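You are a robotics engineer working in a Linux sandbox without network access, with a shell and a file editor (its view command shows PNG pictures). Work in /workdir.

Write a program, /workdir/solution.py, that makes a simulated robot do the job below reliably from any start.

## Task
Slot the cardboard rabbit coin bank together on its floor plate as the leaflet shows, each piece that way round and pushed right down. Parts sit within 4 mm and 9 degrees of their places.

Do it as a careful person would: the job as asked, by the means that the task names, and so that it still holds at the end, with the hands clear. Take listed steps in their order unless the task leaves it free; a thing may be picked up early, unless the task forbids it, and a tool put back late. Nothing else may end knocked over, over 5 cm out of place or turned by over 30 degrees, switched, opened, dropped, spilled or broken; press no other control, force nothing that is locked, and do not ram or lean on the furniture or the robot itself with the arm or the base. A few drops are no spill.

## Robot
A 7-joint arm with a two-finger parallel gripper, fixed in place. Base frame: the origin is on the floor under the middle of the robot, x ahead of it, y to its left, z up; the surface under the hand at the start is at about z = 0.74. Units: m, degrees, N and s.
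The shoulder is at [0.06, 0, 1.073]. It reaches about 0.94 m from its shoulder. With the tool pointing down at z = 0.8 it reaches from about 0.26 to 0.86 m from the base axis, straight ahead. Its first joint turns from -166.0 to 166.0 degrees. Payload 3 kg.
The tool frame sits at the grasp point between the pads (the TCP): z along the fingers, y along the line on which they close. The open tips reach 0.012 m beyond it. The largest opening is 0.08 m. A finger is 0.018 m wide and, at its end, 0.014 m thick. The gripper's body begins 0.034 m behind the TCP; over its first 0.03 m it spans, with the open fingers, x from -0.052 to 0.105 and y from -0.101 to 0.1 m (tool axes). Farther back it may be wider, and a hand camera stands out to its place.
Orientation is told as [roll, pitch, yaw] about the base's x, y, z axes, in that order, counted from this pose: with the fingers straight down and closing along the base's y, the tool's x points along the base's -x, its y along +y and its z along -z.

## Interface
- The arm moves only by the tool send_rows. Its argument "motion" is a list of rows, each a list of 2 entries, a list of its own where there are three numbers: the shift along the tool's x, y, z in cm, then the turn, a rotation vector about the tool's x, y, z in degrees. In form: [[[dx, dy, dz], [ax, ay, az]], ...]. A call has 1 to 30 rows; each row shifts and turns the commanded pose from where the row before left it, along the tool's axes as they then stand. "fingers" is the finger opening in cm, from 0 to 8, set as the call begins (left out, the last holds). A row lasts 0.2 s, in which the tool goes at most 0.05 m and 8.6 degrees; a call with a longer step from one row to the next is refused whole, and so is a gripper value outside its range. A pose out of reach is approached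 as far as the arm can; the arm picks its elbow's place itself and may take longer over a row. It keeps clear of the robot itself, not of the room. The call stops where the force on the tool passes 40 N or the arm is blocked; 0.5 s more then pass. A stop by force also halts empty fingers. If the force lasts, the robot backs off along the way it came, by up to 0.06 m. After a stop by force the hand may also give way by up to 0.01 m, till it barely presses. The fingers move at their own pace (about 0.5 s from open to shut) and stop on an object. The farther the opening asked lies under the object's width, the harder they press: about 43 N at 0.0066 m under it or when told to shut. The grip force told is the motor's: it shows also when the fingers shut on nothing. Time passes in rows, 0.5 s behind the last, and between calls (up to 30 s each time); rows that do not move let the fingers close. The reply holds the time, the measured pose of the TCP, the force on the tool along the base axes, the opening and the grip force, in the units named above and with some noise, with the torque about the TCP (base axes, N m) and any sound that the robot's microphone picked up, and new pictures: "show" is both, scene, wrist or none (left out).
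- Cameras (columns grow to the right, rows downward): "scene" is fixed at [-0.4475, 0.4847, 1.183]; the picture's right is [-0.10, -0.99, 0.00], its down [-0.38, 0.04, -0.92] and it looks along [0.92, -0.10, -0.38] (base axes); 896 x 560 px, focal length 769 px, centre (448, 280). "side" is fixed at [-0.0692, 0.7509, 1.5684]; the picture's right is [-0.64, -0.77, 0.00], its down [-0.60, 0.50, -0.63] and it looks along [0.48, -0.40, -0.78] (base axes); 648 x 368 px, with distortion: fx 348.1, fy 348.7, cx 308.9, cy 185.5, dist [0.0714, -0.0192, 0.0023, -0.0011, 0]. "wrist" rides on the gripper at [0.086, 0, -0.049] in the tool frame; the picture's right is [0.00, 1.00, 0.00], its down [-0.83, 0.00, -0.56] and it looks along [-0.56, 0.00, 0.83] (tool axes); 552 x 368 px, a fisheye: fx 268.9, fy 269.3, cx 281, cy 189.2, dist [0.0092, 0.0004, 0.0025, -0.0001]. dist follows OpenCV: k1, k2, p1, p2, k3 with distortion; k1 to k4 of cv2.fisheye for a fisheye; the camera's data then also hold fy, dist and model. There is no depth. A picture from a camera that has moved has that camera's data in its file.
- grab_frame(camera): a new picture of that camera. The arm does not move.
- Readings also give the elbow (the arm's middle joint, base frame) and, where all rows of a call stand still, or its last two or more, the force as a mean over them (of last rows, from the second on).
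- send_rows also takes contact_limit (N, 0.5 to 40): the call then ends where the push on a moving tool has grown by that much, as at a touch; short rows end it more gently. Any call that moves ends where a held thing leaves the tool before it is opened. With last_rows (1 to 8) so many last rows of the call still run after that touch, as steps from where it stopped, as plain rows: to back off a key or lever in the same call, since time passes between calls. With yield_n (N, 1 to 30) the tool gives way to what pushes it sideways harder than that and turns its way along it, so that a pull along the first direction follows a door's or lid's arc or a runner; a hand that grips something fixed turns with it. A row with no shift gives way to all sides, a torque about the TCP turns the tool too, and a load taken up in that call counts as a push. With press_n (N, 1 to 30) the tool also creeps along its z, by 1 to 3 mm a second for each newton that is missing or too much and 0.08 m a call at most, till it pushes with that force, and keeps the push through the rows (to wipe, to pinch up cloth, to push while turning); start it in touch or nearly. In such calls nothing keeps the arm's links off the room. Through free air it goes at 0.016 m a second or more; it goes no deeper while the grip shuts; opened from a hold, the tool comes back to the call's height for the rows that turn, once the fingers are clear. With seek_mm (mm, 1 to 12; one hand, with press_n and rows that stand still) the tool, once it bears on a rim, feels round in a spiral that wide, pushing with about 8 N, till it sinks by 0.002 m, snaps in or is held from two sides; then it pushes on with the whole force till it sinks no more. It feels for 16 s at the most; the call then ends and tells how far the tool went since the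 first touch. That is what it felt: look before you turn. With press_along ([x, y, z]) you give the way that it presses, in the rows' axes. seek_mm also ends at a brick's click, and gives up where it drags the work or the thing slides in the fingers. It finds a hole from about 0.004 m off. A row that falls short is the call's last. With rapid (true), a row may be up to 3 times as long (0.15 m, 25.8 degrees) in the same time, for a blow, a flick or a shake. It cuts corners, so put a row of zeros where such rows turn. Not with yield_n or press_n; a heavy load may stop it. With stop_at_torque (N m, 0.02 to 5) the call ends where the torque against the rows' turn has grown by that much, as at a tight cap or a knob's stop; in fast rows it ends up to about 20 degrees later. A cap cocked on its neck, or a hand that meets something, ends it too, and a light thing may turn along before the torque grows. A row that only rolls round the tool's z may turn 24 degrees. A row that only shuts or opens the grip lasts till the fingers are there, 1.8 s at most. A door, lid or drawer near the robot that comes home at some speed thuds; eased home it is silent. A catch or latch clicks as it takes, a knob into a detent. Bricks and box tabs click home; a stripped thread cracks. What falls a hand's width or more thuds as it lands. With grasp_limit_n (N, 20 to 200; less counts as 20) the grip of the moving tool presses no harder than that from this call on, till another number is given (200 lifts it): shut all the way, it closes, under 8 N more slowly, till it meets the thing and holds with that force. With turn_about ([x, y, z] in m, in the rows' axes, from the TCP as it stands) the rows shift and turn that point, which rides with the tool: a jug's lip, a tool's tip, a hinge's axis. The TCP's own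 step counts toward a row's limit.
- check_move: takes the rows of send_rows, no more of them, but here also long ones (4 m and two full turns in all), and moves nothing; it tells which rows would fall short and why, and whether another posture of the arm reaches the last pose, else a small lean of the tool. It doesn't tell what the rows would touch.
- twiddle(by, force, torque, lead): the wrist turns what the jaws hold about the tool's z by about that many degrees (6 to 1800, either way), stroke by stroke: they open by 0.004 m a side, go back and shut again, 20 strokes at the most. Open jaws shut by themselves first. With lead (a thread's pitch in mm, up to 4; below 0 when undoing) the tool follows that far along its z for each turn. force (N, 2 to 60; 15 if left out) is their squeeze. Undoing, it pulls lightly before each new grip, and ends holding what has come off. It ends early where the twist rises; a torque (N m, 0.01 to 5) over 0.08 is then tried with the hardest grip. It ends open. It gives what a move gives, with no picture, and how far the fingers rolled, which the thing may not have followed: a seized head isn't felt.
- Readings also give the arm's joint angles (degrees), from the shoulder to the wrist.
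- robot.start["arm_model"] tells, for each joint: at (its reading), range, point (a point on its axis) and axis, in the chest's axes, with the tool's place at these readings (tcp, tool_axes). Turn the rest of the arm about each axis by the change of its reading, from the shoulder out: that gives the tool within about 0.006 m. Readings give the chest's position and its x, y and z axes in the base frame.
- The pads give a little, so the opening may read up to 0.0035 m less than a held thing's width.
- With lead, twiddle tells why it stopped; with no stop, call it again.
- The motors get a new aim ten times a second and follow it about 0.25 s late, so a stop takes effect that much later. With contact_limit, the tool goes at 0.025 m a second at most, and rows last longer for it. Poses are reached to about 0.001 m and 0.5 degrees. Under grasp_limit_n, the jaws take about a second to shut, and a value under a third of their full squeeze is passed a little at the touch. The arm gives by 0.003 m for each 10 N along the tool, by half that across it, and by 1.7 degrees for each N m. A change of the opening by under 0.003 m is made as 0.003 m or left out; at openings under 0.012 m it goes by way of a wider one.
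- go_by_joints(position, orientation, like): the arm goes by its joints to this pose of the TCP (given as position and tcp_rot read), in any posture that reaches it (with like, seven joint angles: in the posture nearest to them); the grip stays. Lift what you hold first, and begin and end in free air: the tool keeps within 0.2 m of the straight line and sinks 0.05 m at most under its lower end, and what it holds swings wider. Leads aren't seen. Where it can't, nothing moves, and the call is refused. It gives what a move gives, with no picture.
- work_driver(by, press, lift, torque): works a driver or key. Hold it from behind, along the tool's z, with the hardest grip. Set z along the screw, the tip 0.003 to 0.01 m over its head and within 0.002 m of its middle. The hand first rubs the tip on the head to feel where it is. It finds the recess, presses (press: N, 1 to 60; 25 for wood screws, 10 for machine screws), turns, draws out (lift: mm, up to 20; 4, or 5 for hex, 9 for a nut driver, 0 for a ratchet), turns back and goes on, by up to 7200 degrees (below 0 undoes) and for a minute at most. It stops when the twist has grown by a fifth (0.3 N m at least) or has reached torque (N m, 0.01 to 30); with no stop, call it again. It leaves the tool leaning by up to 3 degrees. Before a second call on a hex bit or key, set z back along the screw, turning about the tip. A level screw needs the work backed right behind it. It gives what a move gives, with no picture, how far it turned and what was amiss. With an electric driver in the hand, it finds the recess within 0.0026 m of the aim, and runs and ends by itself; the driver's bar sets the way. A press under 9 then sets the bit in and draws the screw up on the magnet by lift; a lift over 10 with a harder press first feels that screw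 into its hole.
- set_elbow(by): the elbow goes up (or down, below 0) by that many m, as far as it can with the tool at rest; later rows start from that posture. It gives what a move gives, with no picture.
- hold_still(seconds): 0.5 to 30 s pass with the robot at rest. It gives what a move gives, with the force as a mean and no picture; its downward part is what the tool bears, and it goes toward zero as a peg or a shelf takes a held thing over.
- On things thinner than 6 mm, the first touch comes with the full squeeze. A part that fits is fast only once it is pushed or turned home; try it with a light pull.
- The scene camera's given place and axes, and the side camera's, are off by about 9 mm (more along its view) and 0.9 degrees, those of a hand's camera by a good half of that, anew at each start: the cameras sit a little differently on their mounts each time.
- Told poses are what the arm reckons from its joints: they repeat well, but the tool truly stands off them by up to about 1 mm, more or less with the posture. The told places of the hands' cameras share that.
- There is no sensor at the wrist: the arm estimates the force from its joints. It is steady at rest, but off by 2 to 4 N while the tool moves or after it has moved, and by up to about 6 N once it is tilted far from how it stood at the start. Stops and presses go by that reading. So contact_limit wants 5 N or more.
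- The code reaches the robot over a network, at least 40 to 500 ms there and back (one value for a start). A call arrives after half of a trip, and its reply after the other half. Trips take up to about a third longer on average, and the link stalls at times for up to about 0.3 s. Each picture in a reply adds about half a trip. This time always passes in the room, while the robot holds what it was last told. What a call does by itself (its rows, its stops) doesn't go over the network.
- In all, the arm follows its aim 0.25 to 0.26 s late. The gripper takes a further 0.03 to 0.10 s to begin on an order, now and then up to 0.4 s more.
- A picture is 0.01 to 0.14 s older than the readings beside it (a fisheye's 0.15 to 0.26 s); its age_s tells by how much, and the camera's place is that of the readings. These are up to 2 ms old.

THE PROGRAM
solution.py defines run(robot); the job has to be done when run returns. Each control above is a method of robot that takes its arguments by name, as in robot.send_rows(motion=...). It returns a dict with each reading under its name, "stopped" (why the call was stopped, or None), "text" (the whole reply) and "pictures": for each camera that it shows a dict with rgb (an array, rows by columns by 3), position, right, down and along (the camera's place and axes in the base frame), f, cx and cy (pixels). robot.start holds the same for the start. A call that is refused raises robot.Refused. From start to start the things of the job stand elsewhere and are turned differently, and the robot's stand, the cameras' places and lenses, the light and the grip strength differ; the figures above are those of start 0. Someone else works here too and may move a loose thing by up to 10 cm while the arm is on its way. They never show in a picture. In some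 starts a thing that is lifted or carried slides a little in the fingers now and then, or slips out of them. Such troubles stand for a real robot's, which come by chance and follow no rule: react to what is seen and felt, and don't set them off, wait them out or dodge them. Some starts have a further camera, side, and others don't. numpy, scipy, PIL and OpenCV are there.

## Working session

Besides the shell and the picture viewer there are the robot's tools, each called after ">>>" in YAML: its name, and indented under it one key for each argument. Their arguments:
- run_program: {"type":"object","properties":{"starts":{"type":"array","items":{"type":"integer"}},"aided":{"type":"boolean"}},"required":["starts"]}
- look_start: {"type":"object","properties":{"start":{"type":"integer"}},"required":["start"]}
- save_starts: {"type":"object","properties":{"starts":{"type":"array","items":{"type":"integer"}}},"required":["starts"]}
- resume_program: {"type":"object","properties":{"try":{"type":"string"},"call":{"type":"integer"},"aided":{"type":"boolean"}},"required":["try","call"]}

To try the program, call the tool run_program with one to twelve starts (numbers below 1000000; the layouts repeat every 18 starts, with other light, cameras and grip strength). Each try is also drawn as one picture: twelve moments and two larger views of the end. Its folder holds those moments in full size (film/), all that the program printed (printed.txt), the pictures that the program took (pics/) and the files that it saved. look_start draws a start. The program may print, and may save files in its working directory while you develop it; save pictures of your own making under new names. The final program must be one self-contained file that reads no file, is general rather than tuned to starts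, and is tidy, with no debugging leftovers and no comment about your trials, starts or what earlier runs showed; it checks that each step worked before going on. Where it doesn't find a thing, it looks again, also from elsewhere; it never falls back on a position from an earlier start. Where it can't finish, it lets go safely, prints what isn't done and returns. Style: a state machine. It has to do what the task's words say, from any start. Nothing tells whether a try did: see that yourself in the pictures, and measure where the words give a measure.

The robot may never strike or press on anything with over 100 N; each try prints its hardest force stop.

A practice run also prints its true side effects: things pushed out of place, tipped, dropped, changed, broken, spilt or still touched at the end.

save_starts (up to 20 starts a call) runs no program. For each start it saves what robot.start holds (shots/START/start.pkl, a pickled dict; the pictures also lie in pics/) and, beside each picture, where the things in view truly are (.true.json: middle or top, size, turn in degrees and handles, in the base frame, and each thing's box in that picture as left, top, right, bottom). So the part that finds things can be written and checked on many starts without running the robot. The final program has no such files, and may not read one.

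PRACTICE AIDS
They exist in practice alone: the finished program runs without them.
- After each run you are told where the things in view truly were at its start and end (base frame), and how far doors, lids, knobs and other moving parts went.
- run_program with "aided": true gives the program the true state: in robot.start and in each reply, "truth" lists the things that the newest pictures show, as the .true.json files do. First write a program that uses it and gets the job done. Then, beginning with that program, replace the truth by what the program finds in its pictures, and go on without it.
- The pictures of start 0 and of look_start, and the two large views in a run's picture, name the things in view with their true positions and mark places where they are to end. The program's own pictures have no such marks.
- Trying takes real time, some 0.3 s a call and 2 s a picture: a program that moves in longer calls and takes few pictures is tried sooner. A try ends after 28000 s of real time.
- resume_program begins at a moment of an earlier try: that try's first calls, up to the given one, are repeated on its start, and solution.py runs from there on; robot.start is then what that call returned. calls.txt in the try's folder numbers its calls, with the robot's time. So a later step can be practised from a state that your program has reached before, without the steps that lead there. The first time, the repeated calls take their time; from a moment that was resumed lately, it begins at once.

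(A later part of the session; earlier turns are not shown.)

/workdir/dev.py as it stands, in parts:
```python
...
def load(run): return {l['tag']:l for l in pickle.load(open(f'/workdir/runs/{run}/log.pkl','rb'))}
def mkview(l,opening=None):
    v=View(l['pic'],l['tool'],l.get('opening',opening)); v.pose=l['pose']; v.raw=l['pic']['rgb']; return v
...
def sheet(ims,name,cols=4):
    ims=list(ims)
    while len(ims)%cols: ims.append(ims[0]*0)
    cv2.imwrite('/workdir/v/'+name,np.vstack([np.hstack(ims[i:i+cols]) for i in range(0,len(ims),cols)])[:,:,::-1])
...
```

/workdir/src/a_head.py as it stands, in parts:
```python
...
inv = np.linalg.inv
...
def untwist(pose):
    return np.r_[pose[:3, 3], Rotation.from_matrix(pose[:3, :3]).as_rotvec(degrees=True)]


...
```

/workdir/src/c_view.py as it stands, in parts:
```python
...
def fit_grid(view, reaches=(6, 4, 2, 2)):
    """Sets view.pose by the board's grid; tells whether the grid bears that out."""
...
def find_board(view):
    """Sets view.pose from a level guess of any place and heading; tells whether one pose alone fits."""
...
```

```bash
cd /workdir && grep -nE "== carry near paw" -B12 -A22 runs/009_start15/log.txt | cut -c1-420; cat t_slip.py; python t_slip.py 009_start15 009_start9 009_start4
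```

```text
444-== choose far paw
445-== inspect near paw
446-   call 14 {'show': 'wrist', 'fingers': 1.55} t 524.4 F [0.2, 1.5, 0.2] w 0.016 0.0 j [47.9, 12.9, -32.4, 140.3, 14.0, 29.5, -41.1]  ['mean force: [0.1, 1.46, -0.14]']
447-   pic 9 inspect0 off aim [ 1.   0.9 -1.4  0.   0.   0.1]
448-   inspect [-0.   0.1  0.  -0.   0.  -0. ] 0.9
449-== grasp near paw
450-   call 16 {'show': 'wrist'} t 528.6 F [-0.3, -0.6, -0.4] w 0.016 0.1 j [30.2, 26.0, -10.7, 127.9, 9.4, 27.1, -122.7]  ['mean force: [-0.18, -0.35, -0.7]']
451-   pic 9 grasp0 off aim [-0.4  0.1 -1.6 -0.3  0.2  0.2]
452-   call 6 {'contact_limit': 10} t 530.7 F [-1.0, 1.1, 0.6] w 0.016 0.1 j [30.6, 29.7, -10.8, 126.9, 11.8, 24.5, -124.4]  
453-   call 1 {'fingers': 0, 'grasp_limit_n': 200} t 531.9 F [-0.3, 1.5, 0.7] w 0.0035 34.3 j [30.6, 29.7, -10.7, 127.0, 11.8, 24.5, -124.4]  ['mean force: [-0.62, 1.34, 0.75]']
454-   call 3 {'show': 'wrist'} t 533.2 F [-0.1, 1.6, 0.7] w 0.0035 34.0 j [30.6, 29.7, -10.7, 127.0, 11.8, 24.4, -124.4]  ['mean force: [-0.22, 1.57, 0.75]']
455-   pic 9 grasp1 off aim [-0.7  0.3 -1.5 -0.4  0.2  0.2]
456:== carry near paw
457-   call 21 {'show': 'wrist'} t 536.2 F [0.2, 0.2, -0.7] w 0.0 26.3 j [41.0, 12.2, -7.0, 126.3, 1.6, 41.6, -102.1] STOP stopped in row 11: the held thing left the tool; the commanded pose is now the measured one ['heard: thud']
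458-== recover near paw
459-   call 1 {'fingers': 1.55} t 537.5 F [0.1, 0.1, -0.8] w 0.016 0.1 j [40.9, 12.2, -7.0, 126.3, 1.8, 41.5, -102.4]  ['mean force: [-0.02, 0.13, -0.9]']
460-   call 6 {} t 539.5 F [0.4, 0.8, -1.2] w 0.016 0.0 j [40.6, 7.8, -6.8, 124.7, 0.9, 47.5, -101.8]  
461-   call 15 {'show': 'wrist'} t 543.3 F [-0.3, -0.5, -1.2] w 0.016 0.1 j [46.6, -1.6, -2.5, 135.3, 0.0, 46.4, -0.9]  ['mean force: [-0.42, -0.3, -0.93]']
462-   pic 9 recover0 off aim [ 0.  -0.3  0.   0.   0.2  0.1]
463-== survey near paw
464-   call 17 {'show': 'wrist'} t 548.0 F [2.2, -0.5, -0.4] w 0.016 0.1 j [30.1, 50.0, -16.0, 64.8, 19.2, 87.9, 69.2]  ['mean force: [2.12, -0.55, -0.51]']
465-   pic 9 survey0 off aim [ 0.1 -0.2 -0.  -0.1  0.1 -0.1]
466-   call 18 {'show': 'wrist'} t 552.6 F [-0.5, 0.7, -1.8] w 0.016 0.1 j [27.2, 0.7, -9.7, 145.0, 17.1, 22.7, -42.8]  ['mean force: [-0.95, 0.51, -1.51]']
467-   pic 9 survey1 off aim [ 0.2 -0.2  0.4 -0.1 -0.  -0. ]
468-   call 14 {'show': 'wrist'} t 556.4 F [-1.1, 1.2, -0.4] w 0.016 0.0 j [40.9, 0.6, 31.5, 145.4, -17.6, 22.6, 42.7]  ['mean force: [-1.55, 1.49, -0.3]']
469-   pic 9 survey2 off aim [ 0.1 -0.1  0.3 -0.1 -0.1 -0.1]
470-   call 18 {'show': 'wrist'} t 560.9 F [0.3, 2.3, -0.3] w 0.016 0.0 j [53.2, 55.8, 27.5, 56.4, -27.2, 96.5, -71.6]  ['mean force: [0.78, 1.92, -0.31]']
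471-   pic 9 survey3 off aim [ 0.3  0.3  0.5 -0.   0.1  0.2]
472-   survey near paw [ 0.8  0.  -0.  -0.   0.2 -0. ] 0.07
473-   survey carrot [-0.2 -0.3 -0.1  0.1 -1.2 -0.2] 0.34
474-   survey muzzle [-0.4  0.1 -0.   0.  -0.5 -0.3] 0.8
475-   survey face [-0.3  0.1 -0.  -0.  -0.  -0. ] 0.74
476-   survey whiskers [ 0.1  0.1  0.   0.1 -0.  -0. ] 0.61
477-   survey far ear [ 0.1 -0.2 -0.   0.2 -0.1  0.1] 0.77
478-   survey near ear [ 0.4  0.1  0.   0.3 -0.1  0.1] 0.77
from dev import *
import sys
for run in sys.argv[1:]:
    L=pickle.load(open(f'/workdir/runs/{run}/log.pkl','rb')); print(run)
    prev=None
    for l in L:
        i=int(l['tag'].split()[0]); st=l['tag'].split()[1]
        if i<0 or not l['truth']: continue
        def held(l):
            c=[(norm(1000*np.array(t['centre'])-l['tool'][:3,3]),t) for t in l['truth'] if 'centre' in t]
            return min(c,key=lambda a:a[0])[1] if c else None
        if st.startswith('grasp') and l['opening']<KIT[i].kind.span+2: prev=l
        if st.startswith(('carry','after')) and prev is not None and l['hold'] is not None:
            name=held(prev)['name']
            def get(l):
                c=[t for t in l['truth'] if t['name']==name]
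                if not c: return None
                t=min(c,key=lambda t:norm(1000*np.array(t['centre'])-l['tool'][:3,3])); return apply(inv(l['tool']),1000*np.array(t['centre'])),t
            a,b=get(prev),get(l)
            if b is None: print(l['tag'],name,'not shown'); continue
            print('%-12s %-20s'%(l['tag'],name),'in tool',a[0].round(1),'slip',(b[0]-a[0]).round(1),'tilt',a[1].get('tilt'),b[1].get('tilt'),'pred-vs-fit',untwist(l['pose']@inv(l['pred']))[3:].round(2),(l['pose']-l['pred'])[:3,3].round(1))
009_start15
0 carry0     rabbit flank         in tool [ 5.7 -0.4 36.9] slip [-0.4  0.8 -0.5] tilt 0 0 pred-vs-fit [-0.05 -0.03  0.01] [ 0.2  0.4 -0.2]
1 carry0     rabbit flank         in tool [ 5.8  0.8 31.9] slip [-0.4 -0.9 -0.3] tilt 0 0 pred-vs-fit [-0.01  0.03 -0.05] [0.2 0.2 0.2]
2 carry0     rabbit chest         in tool [-0.7 -0.2 49.2] slip [0.5 0.3 0.3] tilt 0 0 pred-vs-fit [-0.09 -0.08 -0.  ] [-0.2  0.1  0.3]
3 carry0     rabbit rump          in tool [-16.1   0.1  42.1] slip [0.8 0.4 0.6] tilt 0 0 pred-vs-fit [-0.13 -0.02 -0.02] [-0.2  0.2  0.8]
4 carry0     slotted rabbit back  in tool [-23.1  -0.2  11.7] slip [ 1.1  0.7 -9.4] tilt 0 24 pred-vs-fit [ 0.05 -0.09  0.01] [-0.6  0.1  0.3]
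4 carry1     slotted rabbit back  in tool [-23.   -0.   11.1] slip [ 0.4  0.1 -9.3] tilt 1 23 pred-vs-fit [ 0.06 -0.07 -0.01] [-0.8 -0.   0.1]
4 carry2     slotted rabbit back  in tool [-21.5   0.   11.5] slip [-0.4 -0.1 -0.6] tilt 1 1 pred-vs-fit [ 0.06 -0.07  0.  ] [-0.9  0.5 -0.2]
5 carry0     rabbit tail          in tool [-0.   0.1 23.4] slip [ 0.5  0.5 -0.1] tilt 1 1 pred-vs-fit [-0.03  0.03 -0.01] [0.3 0.7 0.5]
6 carry0     hind foot            in tool [-1.9  0.7 12.8] slip [0.  0.  0.1] tilt 0 0 pred-vs-fit [0.01 0.01 0.  ] [-0.1  0.  -0.3]
7 carry0     hind foot            in tool [-0.4 -0.2 12.5] slip [-0.  -0.2  0.5] tilt 1 0 pred-vs-fit [ 0.02 -0.01  0.03] [-0.2  0.1 -0.5]
8 carry0     front paw            in tool [15.1  0.3 15.3] slip [0.4 0.3 0.4] tilt 1 1 pred-vs-fit [ 0.05  0.01 -0.03] [-0.1 -0.1  0. ]
009_start9
0 carry0     rabbit flank         in tool [ 5.1 -0.  34.6] slip [-0.  -0.1  0.1] tilt 0 0 pred-vs-fit [-0.   -0.01 -0.01] [-0.  -0.2  0.3]
1 carry0     rabbit flank         in tool [ 4.5 -0.1 34.8] slip [0.1 0.2 0.3] tilt 0 0 pred-vs-fit [-0.   -0.03  0.03] [0.1 0.  1.1]
2 carry0     rabbit chest         in tool [-0.8 -1.1 48.3] slip [1.4 1.3 0.1] tilt 1 1 pred-vs-fit [-0.17 -0.05  0.12] [ 0.   0.6 -0.1]
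3 carry0     rabbit rump          in tool [-1.2  0.3 43.7] slip [0.4 0.9 0.5] tilt 1 0 pred-vs-fit [-0.01 -0.04  0.01] [-0.1  0.  -0.5]
4 carry0     slotted rabbit back  in tool [-21.8  -0.1  10. ] slip [-1.   0.2 -6.3] tilt 1 17 pred-vs-fit [ 0.02 -0.09 -0.02] [-0.1  0.8  0.5]
4 carry1     slotted rabbit back  in tool [-22.3   0.4  10.1] slip [-0.4 -0.1  0.4] tilt 0 1 pred-vs-fit [ 0.04 -0.11 -0.03] [-0.3  0.3  0.4]
5 carry0     rabbit tail          in tool [-2.   0.3 23.9] slip [ 0.1 -0.4  0.8] tilt 0 1 pred-vs-fit [-0.03  0.   -0.01] [0.2 0.1 0.8]
6 carry0     hind foot            in tool [-1.5 -0.1 14.9] slip [ 0.1 -0.  -1.3] tilt 1 1 pred-vs-fit [ 0.04  0.01 -0.02] [ 0.2 -0.3 -0.6]
7 carry0     hind foot            in tool [-1.1 -0.  12. ] slip [ 0.3 -0.5  0.1] tilt 1 0 pred-vs-fit [-0.01 -0.01  0.01] [-0.2 -0.1 -0.6]
8 carry0     front paw            in tool [15.5 -0.1 12.7] slip [-0.8 -0.4  0.7] tilt 1 0 pred-vs-fit [ 0.06  0.05 -0.04] [-0.2  0.2 -0.1]
9 carry0     front paw            in tool [14.  -0.4 12.7] slip [ 0.8  0.7 -0.1] tilt 1 1 pred-vs-fit [ 0.02  0.05 -0.03] [-0.   0.5 -0.3]
10 carry0    rabbit carrot        in tool [16.7 -0.1 25.9] slip [-2.3  0.3  3.1] tilt 1 1 pred-vs-fit [-0.04 -0.12 -0.04] [0.2 0.3 0.9]
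11 carry0    rabbit muzzle        in tool [-19.5  -0.   33.7] slip [-0.5 -0.5 -0.1] tilt 0 0 pred-vs-fit [-0.07  0.02  0.03] [-0.   0.1  0.1]
12 carry0    rabbit face          in tool [-0.8 -0.1 32.6] slip [0.8 1.2 0.7] tilt 1 1 pred-vs-fit [-0.13 -0.05 -0.03] [-0.2  0.4  0.8]
13 carry0    whisker piece        in tool [-0.3  0.5 13.3] slip [ 1.1 -0.9 -1.2] tilt 1 1 pred-vs-fit [0.01 0.01 0.6 ] [-0.5 -1.1 -1.2]
14 carry0    rabbit ear           in tool [-3.2 -0.7 35.3] slip [ 0.1  0.8 -0.6] tilt 14 1 pred-vs-fit [-0.01 -0.01  0.  ] [ 0.   0.1 -0.4]
15 carry0    rabbit ear           in tool [-2.7 -0.4 34.9] slip [-0.4  0.8 -0.1] tilt 14 1 pred-vs-fit [ 0.03  0.02 -0.03] [ 0.7  0.3 -0.4]
009_start4
0 carry0     rabbit flank         in tool [ 4.8  0.4 34.9] slip [0.2 0.2 0.2] tilt 1 0 pred-vs-fit [-0.05  0.03 -0.02] [0.1 0.2 1.1]
1 carry0     rabbit flank         in tool [ 6.2  0.1 29.6] slip [-0.2 -0.6 -0.5] tilt 0 0 pred-vs-fit [ 0.05 -0.03 -0.01] [-0.1 -0.5  2.9]
2 carry0     rabbit chest         in tool [ 0.1  1.  48.1] slip [-0.2 -0.3  0.2] tilt 1 0 pred-vs-fit [ 0.34 -0.5   0.01] [-2.7  2.8 -2. ]
2 carry1     rabbit chest         in tool [ 0.1  1.  48.1] slip [-0.9 -1.1  0.2] tilt 1 0 pred-vs-fit [-0.  0.  0.] [-0.   0.1  0. ]
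3 carry0     rabbit rump          in tool [-0.9 -0.6 42.9] slip [ 0.  -0.   0.1] tilt 0 0 pred-vs-fit [ 0.48 -0.45  0.04] [-2.2  2.2 -2.6]
3 carry1     rabbit rump          in tool [-0.9 -0.6 42.9] slip [0.8 0.6 0.1] tilt 0 0 pred-vs-fit [-0.01  0.01 -0.05] [-0.1  0.  -0.1]
4 carry0     slotted rabbit back  in tool [-23.7   0.6   9.3] slip [ 1.8 -1.  -9.8] tilt 4 24 pred-vs-fit [ 0.03  0.85 -0.01] [ 0.1 -4.  -0.3]
4 carry1     slotted rabbit back  in tool [-23.7   0.6   9.3] slip [ 1.8 -1.  -9.7] tilt 4 24 pred-vs-fit [ 0.01  0.01 -0.01] [-0.  -0.   0.1]
5 carry0     rabbit tail          in tool [-2.9  0.6 22.9] slip [0.2 0.3 0.3] tilt 2 2 pred-vs-fit [-0.02  0.02 -0.02] [ 1.2  0.4 -1.5]
6 carry0     hind foot            in tool [-2.1  0.4 12.5] slip [ 0.  -0.4  0.1] tilt 0 0 pred-vs-fit [0.04 0.02 0.02] [0.1 0.2 0.3]
7 carry0     hind foot            in tool [-2.1  0.  13.2] slip [-0.3 -0.4 -0.2] tilt 1 1 pred-vs-fit [ 0.02  0.   -0.01] [ 0.1 -0.1  1.2]
8 carry0     front paw            in tool [14.7  0.2 11.9] slip [-0.4 -0.4  0.7] tilt 1 1 pred-vs-fit [ 0.03  0.01 -0.07] [-0.6  0.  -1.5]
9 carry0     front paw            in tool [14.2  0.2 11.9] slip [ 0.4  0.1 -0.1] tilt 1 0 pred-vs-fit [0.01 0.04 0.01] [-0.8  0.4 -2.2]
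10 carry0    rabbit carrot        in tool [14.9  0.8 24.5] slip [-0.6 -0.5 -0.5] tilt 2 2 pred-vs-fit [ 0.39  0.3  -0.02] [-1.3 -2.1 -2.1]
10 carry1    rabbit carrot        in tool [14.9  0.8 24.5] slip [-0.6 -0.3 -0.5] tilt 2 2 pred-vs-fit [ 0.03 -0.   -0.01] [0.1 0.1 0.8]
11 carry0    rabbit muzzle        in tool [-21.2   0.2  33.8] slip [-0.7 -0.3  0.9] tilt 0 1 pred-vs-fit [0.   0.03 0.  ] [-0.9 -0.1  1.2]
12 carry0    rabbit face          in tool [-2.   0.1 33.2] slip [ 0.1 -0.1  0.2] tilt 1 1 pred-vs-fit [ 0.36 -0.49  0.46] [-2.6  2.5  1.7]
12 carry1    rabbit face          in tool [-2.   0.1 33.2] slip [ 0.1 -0.   0.1] tilt 1 1 pred-vs-fit [ 0.01 -0.01 -0.48] [-0.8 -0.  -0.1]
13 carry0    whisker piece        in tool [-0.1  0.5 13.2] slip [-5.1 -0.8 -1.1] tilt 3 3 pred-vs-fit [-0.43 -0.44  0.01] [ 2.   3.1 -0.9]
13 carry1    whisker piece        in tool [-0.1  0.5 13.2] slip [-5.7 -0.2 -1. ] tilt 3 3 pred-vs-fit [-0.   -0.01  0.03] [-0.1 -0.1 -0. ]
```

View /workdir/runs/009_start15/film.png

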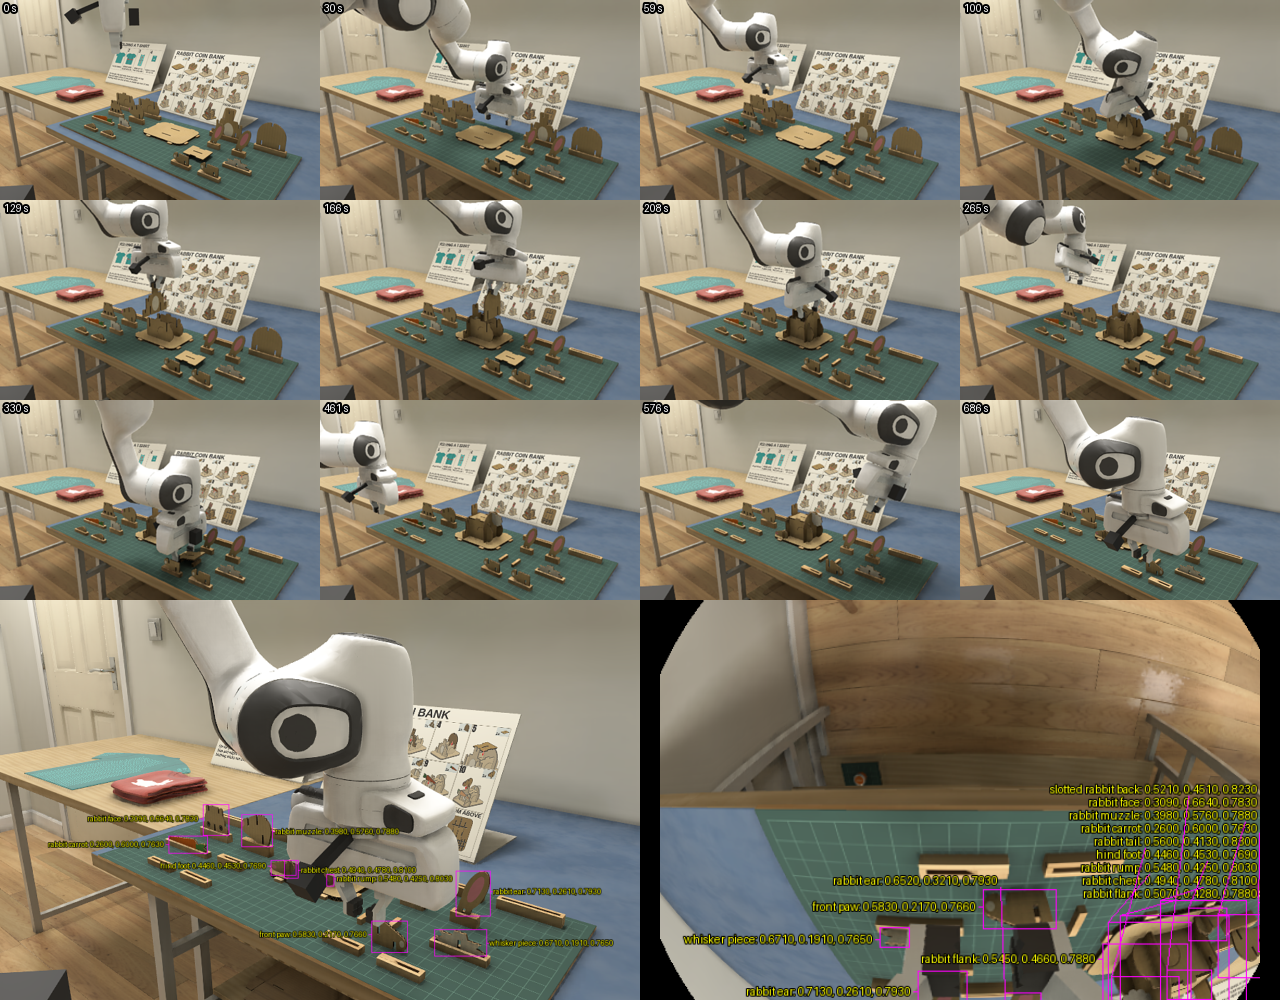

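```bash
cd /workdir && sed -n 1,135p runs/009_start4/log.txt | grep -v "survey " | cut -c1-200
```

```text
== locate 
== calibrate 
   call 9 {'show': 'wrist'} t 2.8 F [0.8, 0.2, 1.3] w 0.0801 0.0 j [40.3, 18.3, 9.0, 117.8, -3.8, 44.2, 96.4]  ['mean force: [0.59, 0.37, 1.39]']
   pic -1 calibrate0 off aim [ 0.1 -0.3  0.2 -0.   0.1 -0.2]
   call 15 {'show': 'wrist'} t 7.0 F [-1.1, 0.3, 1.5] w 0.0801 0.0 j [28.3, 19.5, 21.6, 117.5, -10.0, 44.8, 10.7]  ['mean force: [-1.0, 0.39, 1.46]']
   pic -1 calibrate1 off aim [ 0.2  0.5  0.1  0.1  0.1 -0.2]
   call 15 {'show': 'wrist'} t 11.2 F [-0.6, 0.1, 1.5] w 0.0801 0.1 j [15.2, 22.1, 35.2, 117.2, -17.6, 45.8, -74.1]  ['mean force: [-0.09, 0.09, 1.77]']
   pic -1 calibrate2 off aim [ 0.1 -0.7 -0.1  0.1  0.1  0.1]
   call 16 {'show': 'wrist'} t 15.6 F [-0.4, 1.6, 0.9] w 0.0801 0.0 j [28.2, 22.5, 22.4, 110.2, -6.4, 71.4, 8.9]  ['mean force: [-0.61, 1.63, 0.78]']
   pic -1 calibrate3 off aim [ 0.2 -0.1  0.  -0.   0.3 -0.2]
   call 10 {'show': 'wrist'} t 18.8 F [-0.5, -0.5, -0.6] w 0.0801 0.0 j [35.7, 23.5, 10.8, 120.9, -26.0, 9.1, 24.4]  ['mean force: [-0.81, 0.12, 0.16]']
   pic -1 calibrate4 off aim [ 0.2  0.4 -0.5 -0.   0.3  0.1]
== draw_nearer 
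   call 11 {'show': 'wrist', 'fingers': 8} t 22.4 F [-2.2, 2.4, 2.2] w 0.0801 0.0 j [39.6, 66.8, 15.2, 55.5, -16.1, 59.9, 9.3]  ['mean force: [-1.44, 2.02, 1.73]']
   pic -1 draw_nearer0 off aim [ 0.1 -0.  -0.1  0.  -0.   0.2]
   call 8 {'contact_limit': 10} t 24.9 F [-2.4, 0.4, 2.0] w 0.0801 0.1 j [40.2, 70.6, 14.7, 52.5, -16.2, 59.0, 9.0]  
   call 18 {} t 29.3 F [-0.7, 0.3, -0.2] w 0.0801 0.1 j [36.8, 55.3, 15.4, 77.1, -16.5, 50.2, 11.8]  
   call 11 {'show': 'wrist'} t 32.2 F [-1.2, 1.4, 1.8] w 0.0801 0.1 j [26.6, 6.3, 23.1, 125.7, -3.2, 49.0, 6.9]  ['mean force: [-1.21, 0.81, 1.19]']
   pic -1 draw_nearer1 off aim [ 0.2 -0.2  0.2  0.1 -0.   0.2]
   call 18 {'show': 'wrist'} t 37.2 F [-0.9, 1.1, 2.2] w 0.0801 0.0 j [22.0, 50.9, 3.4, 63.0, 5.4, 89.5, 82.5]  ['mean force: [-1.04, 1.15, 2.31]']
   pic -1 survey0 off aim [ 0.2 -0.5  0.3  0.1 -0.  -0.2]
   call 3 {'show': 'wrist'} t 38.7 F [-0.9, 1.1, 2.1] w 0.0801 0.0 j [22.0, 50.9, 3.4, 63.0, 5.4, 89.5, 82.5]  ['mean force: [-0.89, 1.08, 2.15]']
   pic -1 survey1 off aim [ 0.2 -0.5  0.2  0.1 -0.1 -0.3]
   call 18 {'show': 'wrist'} t 43.3 F [-0.1, 1.5, 2.0] w 0.0801 0.0 j [9.2, 0.5, 14.1, 147.7, 15.8, 19.2, -35.5]  ['mean force: [-0.49, 1.51, 1.38]']
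   pic -1 survey2 off aim [ 0.2  0.1 -0.   0.2 -0.2  0. ]
   call 3 {'show': 'wrist'} t 44.9 F [-0.1, 1.5, 2.0] w 0.0801 0.0 j [9.2, 0.5, 14.1, 147.7, 15.8, 19.2, -35.5]  ['mean force: [-0.1, 1.51, 1.99]']
   pic -1 survey3 off aim [ 0.2  0.1 -0.   0.2 -0.2  0. ]
   call 14 {'show': 'wrist'} t 48.7 F [-0.2, 1.3, 1.1] w 0.0801 0.1 j [31.1, 9.7, 44.0, 137.6, -30.9, 26.7, 56.2]  ['mean force: [-0.79, 1.33, 0.82]']
   pic -1 survey4 off aim [ 0.1 -0.3 -0.4  0.1 -0.1  0.2]
   call 18 {'show': 'wrist'} t 53.3 F [-1.7, 1.1, 2.3] w 0.0801 0.1 j [49.2, 61.5, 44.6, 58.0, -41.1, 96.0, -58.5]  ['mean force: [-1.23, 0.65, 2.02]']
   pic -1 survey5 off aim [0.2 0.2 0.  0.  0.2 0. ]
   call 3 {'show': 'wrist'} t 54.9 F [-1.6, 1.1, 2.3] w 0.0801 0.3 j [49.2, 61.5, 44.6, 58.1, -41.1, 96.0, -58.5]  ['mean force: [-1.67, 1.07, 2.27]']
   pic -1 survey6 off aim [ 0.3  0.2 -0.1  0.   0.1  0.1]
== choose 
   call 1 {} t 56.5 F [-0.5, 2.5, -0.4] w 0.0801 0.0 j [49.3, 60.4, 44.8, 57.3, -40.5, 97.5, -58.9]  
   joints
== inspect far flank
   call 17 {'show': 'wrist', 'fingers': 1.55} t 63.2 F [-2.1, 1.4, 1.2] w 0.0153 0.1 j [75.2, 41.7, -14.3, 88.8, 11.9, 51.1, 12.0]  ['mean force: [-1.85, 1.52, 1.06]']
   pic 0 inspect0 off aim [-0.1  0.1 -0.1 -0.2 -0.   0. ]
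   call 3 {'show': 'wrist'} t 64.8 F [-2.1, 1.5, 1.2] w 0.0153 0.0 j [75.2, 41.7, -14.3, 88.8, 11.9, 51.1, 12.0]  ['mean force: [-2.1, 1.46, 1.19]']
   pic 0 inspect1 off aim [-0.1  0.1 -0.1 -0.2 -0.   0. ]
   inspect [-0.2  0.2  0.  -0.1  0.2 -0. ] 0.98
== grasp far flank
   call 16 {'show': 'wrist'} t 69.0 F [-1.2, 2.0, 1.1] w 0.0153 0.2 j [60.6, 54.7, 2.5, 67.0, -2.0, 58.6, -71.3]  ['mean force: [-1.45, 1.88, 1.22]']
   pic 0 grasp0 off aim [ 0.4  0.2 -0.3  0.1  0.   0.1]
   call 3 {'show': 'wrist'} t 70.5 F [-1.2, 1.8, 1.1] w 0.0153 0.1 j [60.6, 54.7, 2.5, 67.0, -2.0, 58.6, -71.3]  ['mean force: [-1.21, 1.85, 1.08]']
   pic 0 grasp1 off aim [ 0.2  0.2 -0.3  0.1  0.   0.1]
   call 5 {'contact_limit': 10} t 72.4 F [-0.6, 0.8, 1.9] w 0.0153 0.2 j [60.8, 57.8, 2.4, 65.3, -2.5, 57.1, -70.9]  
   call 1 {'fingers': 0, 'grasp_limit_n': 200} t 73.6 F [-2.0, 0.2, 1.7] w 0.0036 33.0 j [60.8, 57.9, 2.4, 65.2, -2.5, 57.3, -71.0]  ['mean force: [-1.68, 0.19, 1.79]']
   call 3 {'show': 'wrist'} t 75.0 F [-2.3, 0.1, 1.5] w 0.0036 32.7 j [60.8, 57.9, 2.4, 65.2, -2.5, 57.3, -71.0]  ['mean force: [-2.23, 0.16, 1.59]']
   pic 0 grasp2 off aim [-0.   0.3  0.1 -0.2 -0.1  0. ]
== carry far flank
   call 20 {'show': 'wrist'} t 79.9 F [-0.4, 0.6, 1.9] w 0.0036 32.7 j [49.0, 39.1, -0.4, 96.6, 0.2, 44.3, -85.8]  ['mean force: [-0.45, 0.83, 1.71]']
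   pic 0 carry0 off aim [-0.4  0.1  0.5 -0.  -0.2  0.3]
== insert far flank
   call 2 {} t 81.2 F [-0.4, 1.7, 1.0] w 0.0034 32.6 j [49.0, 39.9, -0.3, 96.6, 0.1, 43.6, -85.7]  
   call 7 {'contact_limit': 8} t 83.6 F [-1.6, 1.3, 2.7] w 0.0036 33.4 j [48.8, 41.1, -0.2, 96.4, 0.0, 42.7, -85.7] STOP stopped in row 7: the force on the tool changed by as much as was asked; the co
   lower [ 0.1  0.5 -0.1 -0.1 -0.1  0.3] 0.13
== release far flank
   call 1 {} t 84.6 F [-3.3, -0.1, 2.7] w 0.0036 32.5 j [49.0, 41.2, -0.3, 96.2, -0.4, 42.9, -85.8]  
   call 1 {'fingers': 0.85} t 85.7 F [-1.2, 2.9, 2.3] w 0.0088 0.0 j [48.9, 41.3, -0.2, 96.1, -0.4, 42.8, -85.8]  ['mean force: [-1.41, 1.9, 2.24]']
   call 4 {} t 87.3 F [-3.4, 0.8, -0.7] w 0.0088 0.0 j [48.7, 38.1, 0.0, 96.6, -0.6, 45.5, -85.7]  
== verify far flank
   call 17 {'show': 'wrist'} t 91.5 F [-1.6, 1.0, 0.8] w 0.0088 0.0 j [62.7, 28.1, -14.7, 112.5, 9.5, 40.9, -2.7]  ['mean force: [-1.65, 0.97, 1.02]']
   pic 0 verify0 off aim [-0.3  0.3  0.3  0.1  0.2 -0.4]
   verify far flank [ 0.1  0.3  0.1 -0.5 -0.2  0.3] 0.96
== choose far flank
== inspect near flank
   call 11 {'show': 'wrist', 'fingers': 1.55} t 94.9 F [-0.1, -0.4, 1.3] w 0.016 0.0 j [79.5, 52.4, -8.4, 68.6, 7.7, 59.8, 25.4]  ['mean force: [-1.08, 0.55, 1.42]']
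   pic 1 inspect0 off aim [ 1.8  0.6  1.3  0.1 -0.1 -0.3]
   inspect [-0.   0.2  0.  -0.1  0.   0. ] 0.96
== grasp near flank
   call 17 {'show': 'wrist'} t 99.2 F [-1.0, 2.1, -0.3] w 0.016 0.3 j [58.8, 65.0, 17.4, 54.5, 4.0, 54.6, -71.7]  ['mean force: [-0.72, 1.7, -0.27]']
   pic 1 grasp0 off aim [-0.2  1.5  1.2  0.  -0.  -0.3]
   call 3 {'show': 'wrist'} t 100.8 F [-1.0, 2.2, -0.3] w 0.016 0.0 j [58.8, 65.0, 17.4, 54.5, 4.0, 54.6, -71.7]  ['mean force: [-1.02, 2.13, -0.3]']
   pic 1 grasp1 off aim [-0.2  1.5  1.2  0.  -0.  -0.3]
   call 5 {'contact_limit': 10} t 102.7 F [-0.8, 1.3, -0.5] w 0.016 0.0 j [59.6, 68.7, 16.9, 51.2, 3.3, 54.0, -71.8]  
   call 1 {'fingers': 0, 'grasp_limit_n': 200} t 103.8 F [-1.3, -0.9, 0.4] w 0.0036 33.0 j [59.7, 68.5, 16.8, 51.5, 3.2, 53.9, -71.6]  ['mean force: [-1.25, -0.59, 0.46]']
   call 3 {'show': 'wrist'} t 105.2 F [-1.5, -1.0, 0.4] w 0.0036 32.8 j [59.7, 68.5, 16.8, 51.5, 3.2, 53.9, -71.6]  ['mean force: [-1.47, -0.97, 0.39]']
   pic 1 grasp2 off aim [-0.1  1.5  1.3  0.   0.3 -0.2]
== carry near flank
   call 21 {'show': 'wrist'} t 110.4 F [-1.0, 0.2, 1.2] w 0.0036 33.0 j [28.1, 33.7, 17.6, 110.4, 15.2, 38.9, -104.1]  ['mean force: [-0.71, 0.42, 1.25]']
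   pic 1 carry0 off aim [ 0.2 -0.3  0.5 -0.1  0.1 -0.4]
== insert near flank
   call 2 {} t 111.7 F [0.6, 0.0, 2.1] w 0.0036 32.8 j [28.2, 34.9, 17.5, 110.0, 15.0, 37.9, -104.3]  
   call 7 {'contact_limit': 8} t 113.4 F [-1.0, 0.5, 4.6] w 0.0036 32.8 j [28.1, 35.2, 17.6, 110.0, 14.9, 37.7, -104.3] STOP stopped in row 4: the force on the tool changed by as much as was asked; th
   lower [-2.4 -0.6 -7.5 -0.   0.1 -0.4] 7.85
   call 2 {} t 114.5 F [-2.3, 0.2, 0.2] w 0.0036 33.1 j [28.1, 34.8, 17.6, 110.2, 15.1, 37.8, -103.8]  
   call 7 {'contact_limit': 8} t 116.4 F [-1.0, 1.0, 0.9] w 0.0036 32.9 j [28.1, 35.3, 17.6, 110.0, 14.9, 37.6, -103.8] STOP stopped in row 5: the force on the tool changed by as much as was asked; th
   lower [-2.1 -0.  -7.4  0.   0.1  0.1] 7.65
   call 2 {} t 117.5 F [-0.1, 1.2, -0.7] w 0.0036 32.8 j [28.0, 34.7, 17.8, 110.4, 15.0, 37.7, -103.7]  
   call 7 {'contact_limit': 8} t 119.9 F [-0.8, -0.6, 3.0] w 0.0036 33.4 j [27.9, 36.0, 17.9, 110.2, 14.9, 36.8, -104.1] STOP stopped in row 7: the force on the tool changed by as much as was asked; t
   lower [-0.3  0.4  0.   0.  -0.1  0.1] 0.06
== release near flank
   call 1 {} t 120.8 F [-3.0, -3.1, 3.1] w 0.0036 32.7 j [28.0, 36.2, 17.8, 109.7, 14.8, 37.4, -103.9]  
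   call 1 {'fingers': 0.85} t 122.0 F [-1.2, -1.2, 1.6] w 0.0092 0.0 j [27.9, 36.2, 17.8, 109.8, 14.8, 37.3, -103.9]  ['mean force: [-1.64, -1.64, 1.8]']
   call 4 {} t 123.6 F [0.0, 1.5, 0.5] w 0.0092 0.1 j [27.4, 32.7, 18.4, 110.3, 14.8, 40.2, -103.0]  
== verify near flank
   call 17 {'show': 'wrist'} t 127.8 F [-1.5, 2.3, 0.5] w 0.0092 0.1 j [57.2, 20.1, -8.2, 124.8, 4.2, 35.5, 1.3]  ['mean force: [-1.37, 2.05, 0.72]']
   pic 1 verify0 off aim [-0.7  0.4 -0.2 -0.1  0.1 -0. ]
   verify near flank [-0.   0.3 -0.  -0.6 -0.4  0.4] 0.85
== choose near flank
== inspect chest
   call 9 {'show': 'wrist', 'fingers': 1.55} t 130.7 F [-0.9, 2.0, 1.4] w 0.0151 0.0 j [43.1, 35.0, -12.0, 95.4, 8.5, 51.0, -16.7]  ['mean force: [-0.64, 1.29, 1.98]']
   pic 2 inspect0 off aim [-0.7  0.1  0.3  0.1  0.1  0.2]
   inspect [-0.2  0.1  0.  -0.   0.  -0.1] 0.82
== grasp chest
   call 17 {'show': 'wrist'} t 135.0 F [-0.1, 0.0, 1.2] w 0.0151 0.1 j [30.5, 47.6, 4.7, 75.6, -4.1, 57.6, -99.0]  ['mean force: [-0.22, 0.44, 0.84]']
   pic 2 grasp0 off aim [-0.6 -0.3  0.5 -0.1 -0.  -0.1]
   call 3 {'show': 'wrist'} t 136.6 F [-0.1, 0.0, 1.2] w 0.0151 0.0 j [30.5, 47.6, 4.7, 75.6, -4.2, 57.6, -99.0]  ['mean force: [-0.1, -0.03, 1.22]']
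   pic 2 grasp1 off aim [-0.6 -0.3  0.4 -0.2 -0.  -0.1]
   call 5 {'contact_limit': 10} t 138.5 F [-0.4, 1.8, 1.7] w 0.0151 0.0 j [30.8, 50.2, 4.5, 75.0, -4.7, 55.4, -98.4]  
   call 1 {'fingers': 0, 'grasp_limit_n': 200} t 139.5 F [-3.6, 0.5, 2.0] w 0.0037 32.5 j [30.8, 50.3, 4.6, 74.7, -4.6, 55.9, -98.5]  ['mean force: [-2.51, 0.52, 1.97]']
   call 3 {'show': 'wrist'} t 140.9 F [-3.8, 0.5, 2.1] w 0.0037 33.4 j [30.8, 50.3, 4.6, 74.7, -4.6, 55.9, -98.5]  ['mean force: [-3.77, 0.53, 2.11]']
   pic 2 grasp2 off aim [-0.7  0.1  0.6 -0.6 -0.2 -0. ]
== carry chest
   call 24 {'show': 'wrist'} t 146.6 F [-2.1, 2.2, 0.7] w 0.0037 32.9 j [58.2, 27.5, -6.6, 101.4, 3.6, 51.6, 5.1]  ['mean force: [-1.85, 1.77, 0.77]']
   pic 2 carry0 off aim [-0.2  0.6  0.3 -0.2  0.4 -0.3]
```

```bash
cd /workdir && cat t_cal.py && python t_cal.py 009_start4 009_start15 009_start0 009_start9; python - <<'E'
from dev import *
L=pickle.load(open('runs/009_start4/log.pkl','rb'))
E=L[-1]['E']
for l in L[:30]:
    v=mkview(l); B=v.told@E@inv(v.pose)
    fit_grid(v,(2,2)); print(l['tag'],untwist(B),v.note)
E
```

```text
from dev import *
import sys
def cal(Ls,w=5):
    told=[View(l['pic']).told for l in Ls]; b0=told[0]@inv(Ls[0]['pose'])
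    def misfit(x): return np.concatenate([untwist(inv(b0@twist(x[6:])@l['pose'])@t@twist(x[:6]))*(1,1,1,w,w,w) for l,t in zip(Ls,told)])
    x=solve(misfit,np.zeros(12),100); B=b0@twist(x[6:]); r=misfit(x).reshape(-1,6)
    return x[:6].round(2),untwist(B).round(1),'rms',np.sqrt((r**2).mean(0)).round(2)
for run in sys.argv[1:]:
    L=pickle.load(open(f'/workdir/runs/{run}/log.pkl','rb')); print(run)
    c=[l for l in L if 'calib' in l['tag'] or l['tag'].startswith('cal')]; s=[l for l in L if 'survey' in l['tag']]
    print(' cal   ',*cal(c))
    if s: print(' cal+sv',*cal(c+s)); print(' sv    ',*cal(s))
    e=[l for l in L if l['tag'].split()[0] in('0','1')]
    if e: print(' +0,1  ',*cal(c+s+e))
009_start4
 cal    [ 2.29 -1.45  0.04 -0.14 -0.03  0.03] [517.5 519.2 746.7   0.    0.  -45. ] rms [0.08 0.13 0.13 0.12 0.1  0.16]
 cal+sv [ 2.08 -0.65 -3.09 -0.12 -0.06  0.09] [490.2 491.6 749.5  -0.1   0.  -45. ] rms [8.32 8.   6.43 0.31 0.56 0.74]
 sv     [ 2.18 -1.31  0.19 -0.13  0.01 -0.01] [486.9 488.8 746.6  -0.    0.  -44.8] rms [0.76 0.36 0.44 0.28 0.55 0.76]
 +0,1   [ 1.53 -0.77 -2.3  -0.12  0.01 -0.  ] [489.9 490.9 748.9  -0.1   0.  -44.9] rms [7.47 7.16 5.7  0.28 0.76 0.91]
009_start15
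 cal    [-6.86 -1.96 14.26  0.08  0.44 -0.22] [553.2 483.2 747.    0.    0.  -45. ] rms [0.14 0.11 0.14 0.21 0.08 0.1 ]
 cal+sv [-6.71 -1.75 12.28  0.1   0.4  -0.21] [526.5 455.7 748.7  -0.1  -0.  -45. ] rms [9.41 8.97 7.33 0.27 0.4  0.45]
 sv     [-6.74 -1.7  14.29  0.1   0.41 -0.23] [522.8 451.9 747.2  -0.   -0.  -45. ] rms [0.99 0.67 0.88 0.29 0.4  0.48]
 +0,1   [-7.31 -1.78 12.85  0.12  0.43 -0.25] [526.3 454.9 748.2  -0.1  -0.  -45. ] rms [8.45 8.03 6.5  0.24 0.48 0.45]
009_start0
 cal    [-0.26  0.22  1.5   0.04 -0.33 -0.47] [411.5 413.1 747.    0.    0.1 -45. ] rms [0.19 0.14 0.1  0.31 0.11 0.09]
 cal+sv [-0.26  0.1   1.89  0.06 -0.32 -0.51] [411.5 413.1 746.6   0.    0.  -45. ] rms [0.19 0.18 0.18 0.25 0.18 0.04]
 sv     [-0.23  0.11  2.07  0.07 -0.31 -0.52] [411.6 413.  746.4  -0.    0.  -45. ] rms [0.12 0.15 0.18 0.1  0.18 0.05]
 +0,1   [-0.3   0.08  1.89  0.07 -0.34 -0.52] [411.6 413.  746.6   0.    0.  -45. ] rms [0.16 0.18 0.14 0.21 0.16 0.07]
009_start9
 cal    [-2.37 -5.58 -8.94 -0.54  0.21  0.2 ] [518.  447.5 746.9  -0.1  -0.  -45.1] rms [0.06 0.14 0.21 0.43 0.08 0.14]
 cal+sv [-2.51 -5.65 -8.47 -0.52  0.26  0.12] [517.9 447.7 746.3  -0.1  -0.  -45. ] rms [0.13 0.3  0.15 0.36 0.22 0.11]
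 sv     [-2.54 -5.64 -8.3  -0.51  0.26  0.11] [517.9 447.7 746.1  -0.1  -0.  -45. ] rms [0.11 0.24 0.16 0.28 0.24 0.1 ]
 +0,1   [-2.48 -5.76 -8.43 -0.55  0.23  0.13] [518.1 447.7 746.4  -0.1  -0.  -45. ] rms [0.18 0.3  0.21 0.34 0.18 0.15]
-1 calibrate0 [514.89 519.21 746.88   0.22   0.43 -45.04] (587, 591, 0.1)
-1 calibrate1 [517.61 516.36 745.98  -0.39   0.2  -45.03] (1016, 1029, 0.1)
-1 calibrate2 [520.33 519.3  746.77  -0.17  -0.4  -45.1 ] (624, 630, 0.08)
-1 calibrate3 [517.65 516.57 746.22  -0.35   0.2  -45.  ] (924, 946, 0.14)
-1 calibrate4 [517.4  516.37 745.96  -0.43   0.21 -45.  ] (306, 315, 0.13)
-1 draw_nearer0 [518.16 517.36 747.78  -0.36   0.23 -45.  ] (139, 139, 0.04)
-1 draw_nearer1 [487.02 486.01 745.86  -0.41   0.22 -45.3 ] (1064, 1131, 0.13)
-1 survey0 [485.36 490.34 749.35   0.21   0.28 -45.47] (537, 549, 0.08)
-1 survey1 [485.31 490.33 749.38   0.2    0.3  -45.49] (541, 548, 0.08)
-1 survey2 [487.35 485.88 745.09  -0.47   0.21 -45.32] (664, 726, 0.15)
-1 survey3 [487.32 485.92 745.07  -0.46   0.2  -45.31] (671, 727, 0.15)
-1 survey4 [487.42 485.87 744.74  -0.45   0.21 -45.3 ] (629, 676, 0.15)
-1 survey5 [490.07 489.94 748.19  -0.09  -0.43 -45.21] (572, 573, 0.07)
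-1 survey6 [490.11 489.99 748.18  -0.11  -0.41 -45.19] (571, 573, 0.08)
0 inspect0 [487.45 486.42 747.03  -0.42   0.2  -45.31] (396, 396, 0.08)
0 inspect1 [487.44 486.42 747.02  -0.41   0.2  -45.31] (395, 395, 0.07)
0 grasp0 [489.28 489.1  748.22  -0.26  -0.38 -45.32] (304, 312, 0.05)
0 grasp1 [489.28 489.07 748.22  -0.26  -0.36 -45.33] (309, 314, 0.06)
0 grasp2 [489.47 489.28 748.2   -0.25  -0.38 -45.33] (224, 226, 0.05)
0 carry0 [489.37 489.26 747.01  -0.22  -0.43 -45.31] (406, 406, 0.07)
0 verify0 [487.3  486.71 746.61  -0.39   0.18 -45.3 ] (573, 575, 0.06)
1 inspect0 [487.67 486.2  746.58  -0.42   0.25 -45.31] (349, 351, 0.07)
1 grasp0 [489.46 488.91 749.78  -0.21  -0.51 -45.32] (173, 176, 0.08)
1 grasp1 [489.5  488.91 749.85  -0.25  -0.52 -45.31] (174, 176, 0.07)
1 grasp2 [489.32 488.81 749.55  -0.18  -0.5  -45.35] (148, 149, 0.05)
1 carry0 [489.66 489.05 746.73  -0.22  -0.45 -45.34] (329, 331, 0.07)
1 verify0 [487.34 486.79 746.21  -0.37   0.18 -45.28] (780, 789, 0.08)
2 inspect0 [487.52 486.36 747.16  -0.38   0.17 -45.29] (469, 476, 0.08)
2 grasp0 [489.61 489.39 745.5   -0.26  -0.4  -45.32] (438, 443, 0.06)
2 grasp1 [489.6  489.43 745.57  -0.26  -0.39 -45.32] (440, 444, 0.07)
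```

```bash
cd /workdir && python - <<'E'
from dev import *
for run in ('009_start4','009_start15','009_start0','009_start9'):
  L=pickle.load(open(f'runs/{run}/log.pkl','rb'))
  for l in L:
    if 'calib' in l['tag'] or 'recover' in l['tag'] or 'draw_nearer1' in l['tag']:
        v=mkview(l); P=v.pose; v.pose=l['pred']; ok=find_board(v); print(run,l['tag'],ok,round(v.margin),v.note,untwist(inv(P)@v.pose).round(1))
L=pickle.load(open(f'runs/009_start4/log.pkl','rb'))
sheet([l['pic']['rgb'] for l in L[:6]],'a.png',3)
E
```

```text
009_start4 -1 calibrate0 False 79 (587, 591, 0.1) [ 0.  0.  0.  0. -0.  0.]
009_start4 -1 calibrate1 True 429 (1016, 1029, 0.1) [-0.  0.  0.  0.  0.  0.]
009_start4 -1 calibrate2 False 54 (624, 630, 0.08) [ 0.  0. -0.  0. -0. -0.]
009_start4 -1 calibrate3 True 799 (924, 946, 0.15) [-0.  0.  0.  0.  0.  0.]
009_start4 -1 calibrate4 True 184 (306, 315, 0.13) [ 0.  0. -0. -0.  0. -0.]
009_start4 -1 draw_nearer1 True 950 (1064, 1131, 0.13) [ 0.  0. -0.  0. -0.  0.]
009_start4 13 recover0 True 864 (1064, 1116, 0.15) [ 0.  0.  0.  0. -0.  0.]
009_start4 13 recover1 True 893 (1065, 1109, 0.16) [-0. -0.  0.  0. -0.  0.]
009_start4 13 recover2 True 894 (1073, 1112, 0.14) [ 0.  0.  0.  0. -0. -0.]
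009_start4 13 recover3 True 884 (1080, 1107, 0.15) [ 0.  0.  0.  0. -0. -0.]
009_start4 13 recover4 True 888 (1036, 1100, 0.14) [-0. -0.  0. -0.  0. -0.]
009_start15 -1 calibrate0 True 182 (594, 604, 0.1) [ 0.  0.  0.  0. -0.  0.]
009_start15 -1 calibrate1 True 403 (978, 1036, 0.1) [ 0.  0.  0. -0. -0.  0.]
009_start15 -1 calibrate2 True 222 (621, 631, 0.1) [ 0.  0.  0. -0. -0. -0.]
009_start15 -1 calibrate3 True 781 (948, 965, 0.14) [ 0.  0. -0.  0. -0. -0.]
009_start15 -1 calibrate4 False 140 (297, 305, 0.11) [ 0.  0.  0.  0. -0. -0.]
009_start15 -1 draw_nearer1 True 809 (1110, 1143, 0.13) [ 0. -0.  0. -0. -0. -0.]
009_start15 4 recover0 True 988 (1052, 1089, 0.14) [ 0.  0.  0.  0. -0.  0.]
009_start15 4 recover1 True 1018 (1061, 1098, 0.14) [-0. -0.  0. -0.  0. -0.]
009_start15 9 recover0 True 933 (1048, 1081, 0.14) [-0. -0.  0.  0.  0. -0.]
009_start15 9 recover1 True 972 (1032, 1079, 0.14) [0. 0. 0. 0. 0. 0.]
009_start15 9 recover2 True 940 (1076, 1094, 0.13) [ 0. -0.  0. -0. -0. -0.]
009_start15 9 recover3 True 958 (1020, 1083, 0.15) [ 0.  0. -0.  0.  0.  0.]
009_start15 9 recover4 True 960 (1050, 1085, 0.15) [-0. -0.  0. -0. -0. -0.]
009_start0 -1 calibrate0 True 204 (601, 614, 0.11) [ 0.  0. -0. -0. -0. -0.]
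009_start0 -1 calibrate1 True 432 (995, 1037, 0.11) [ 0. -0.  0. -0. -0.  0.]
009_start0 -1 calibrate2 True 210 (611, 629, 0.12) [ 0.  0.  0.  0. -0. -0.]
009_start0 -1 calibrate3 True 757 (941, 958, 0.15) [ 0.  0.  0.  0. -0.  0.]
009_start0 -1 calibrate4 True 226 (399, 427, 0.11) [ 0.  0.  0.  0. -0. -0.]
009_start9 -1 calibrate0 True 150 (587, 592, 0.08) [-0. -0.  0.  0.  0. -0.]
009_start9 -1 calibrate1 True 415 (995, 1029, 0.1) [ 0. -0.  0. -0.  0. -0.]
009_start9 -1 calibrate2 False 139 (631, 637, 0.09) [ 0. -0.  0. -0.  0.  0.]
009_start9 -1 calibrate3 True 774 (954, 966, 0.14) [ 0.  0.  0. -0.  0.  0.]
009_start9 -1 calibrate4 True 189 (318, 324, 0.11) [ 0. -0.  0.  0.  0.  0.]
009_start9 4 recover0 True 978 (996, 1062, 0.16) [-0.  0.  0.  0.  0.  0.]
```

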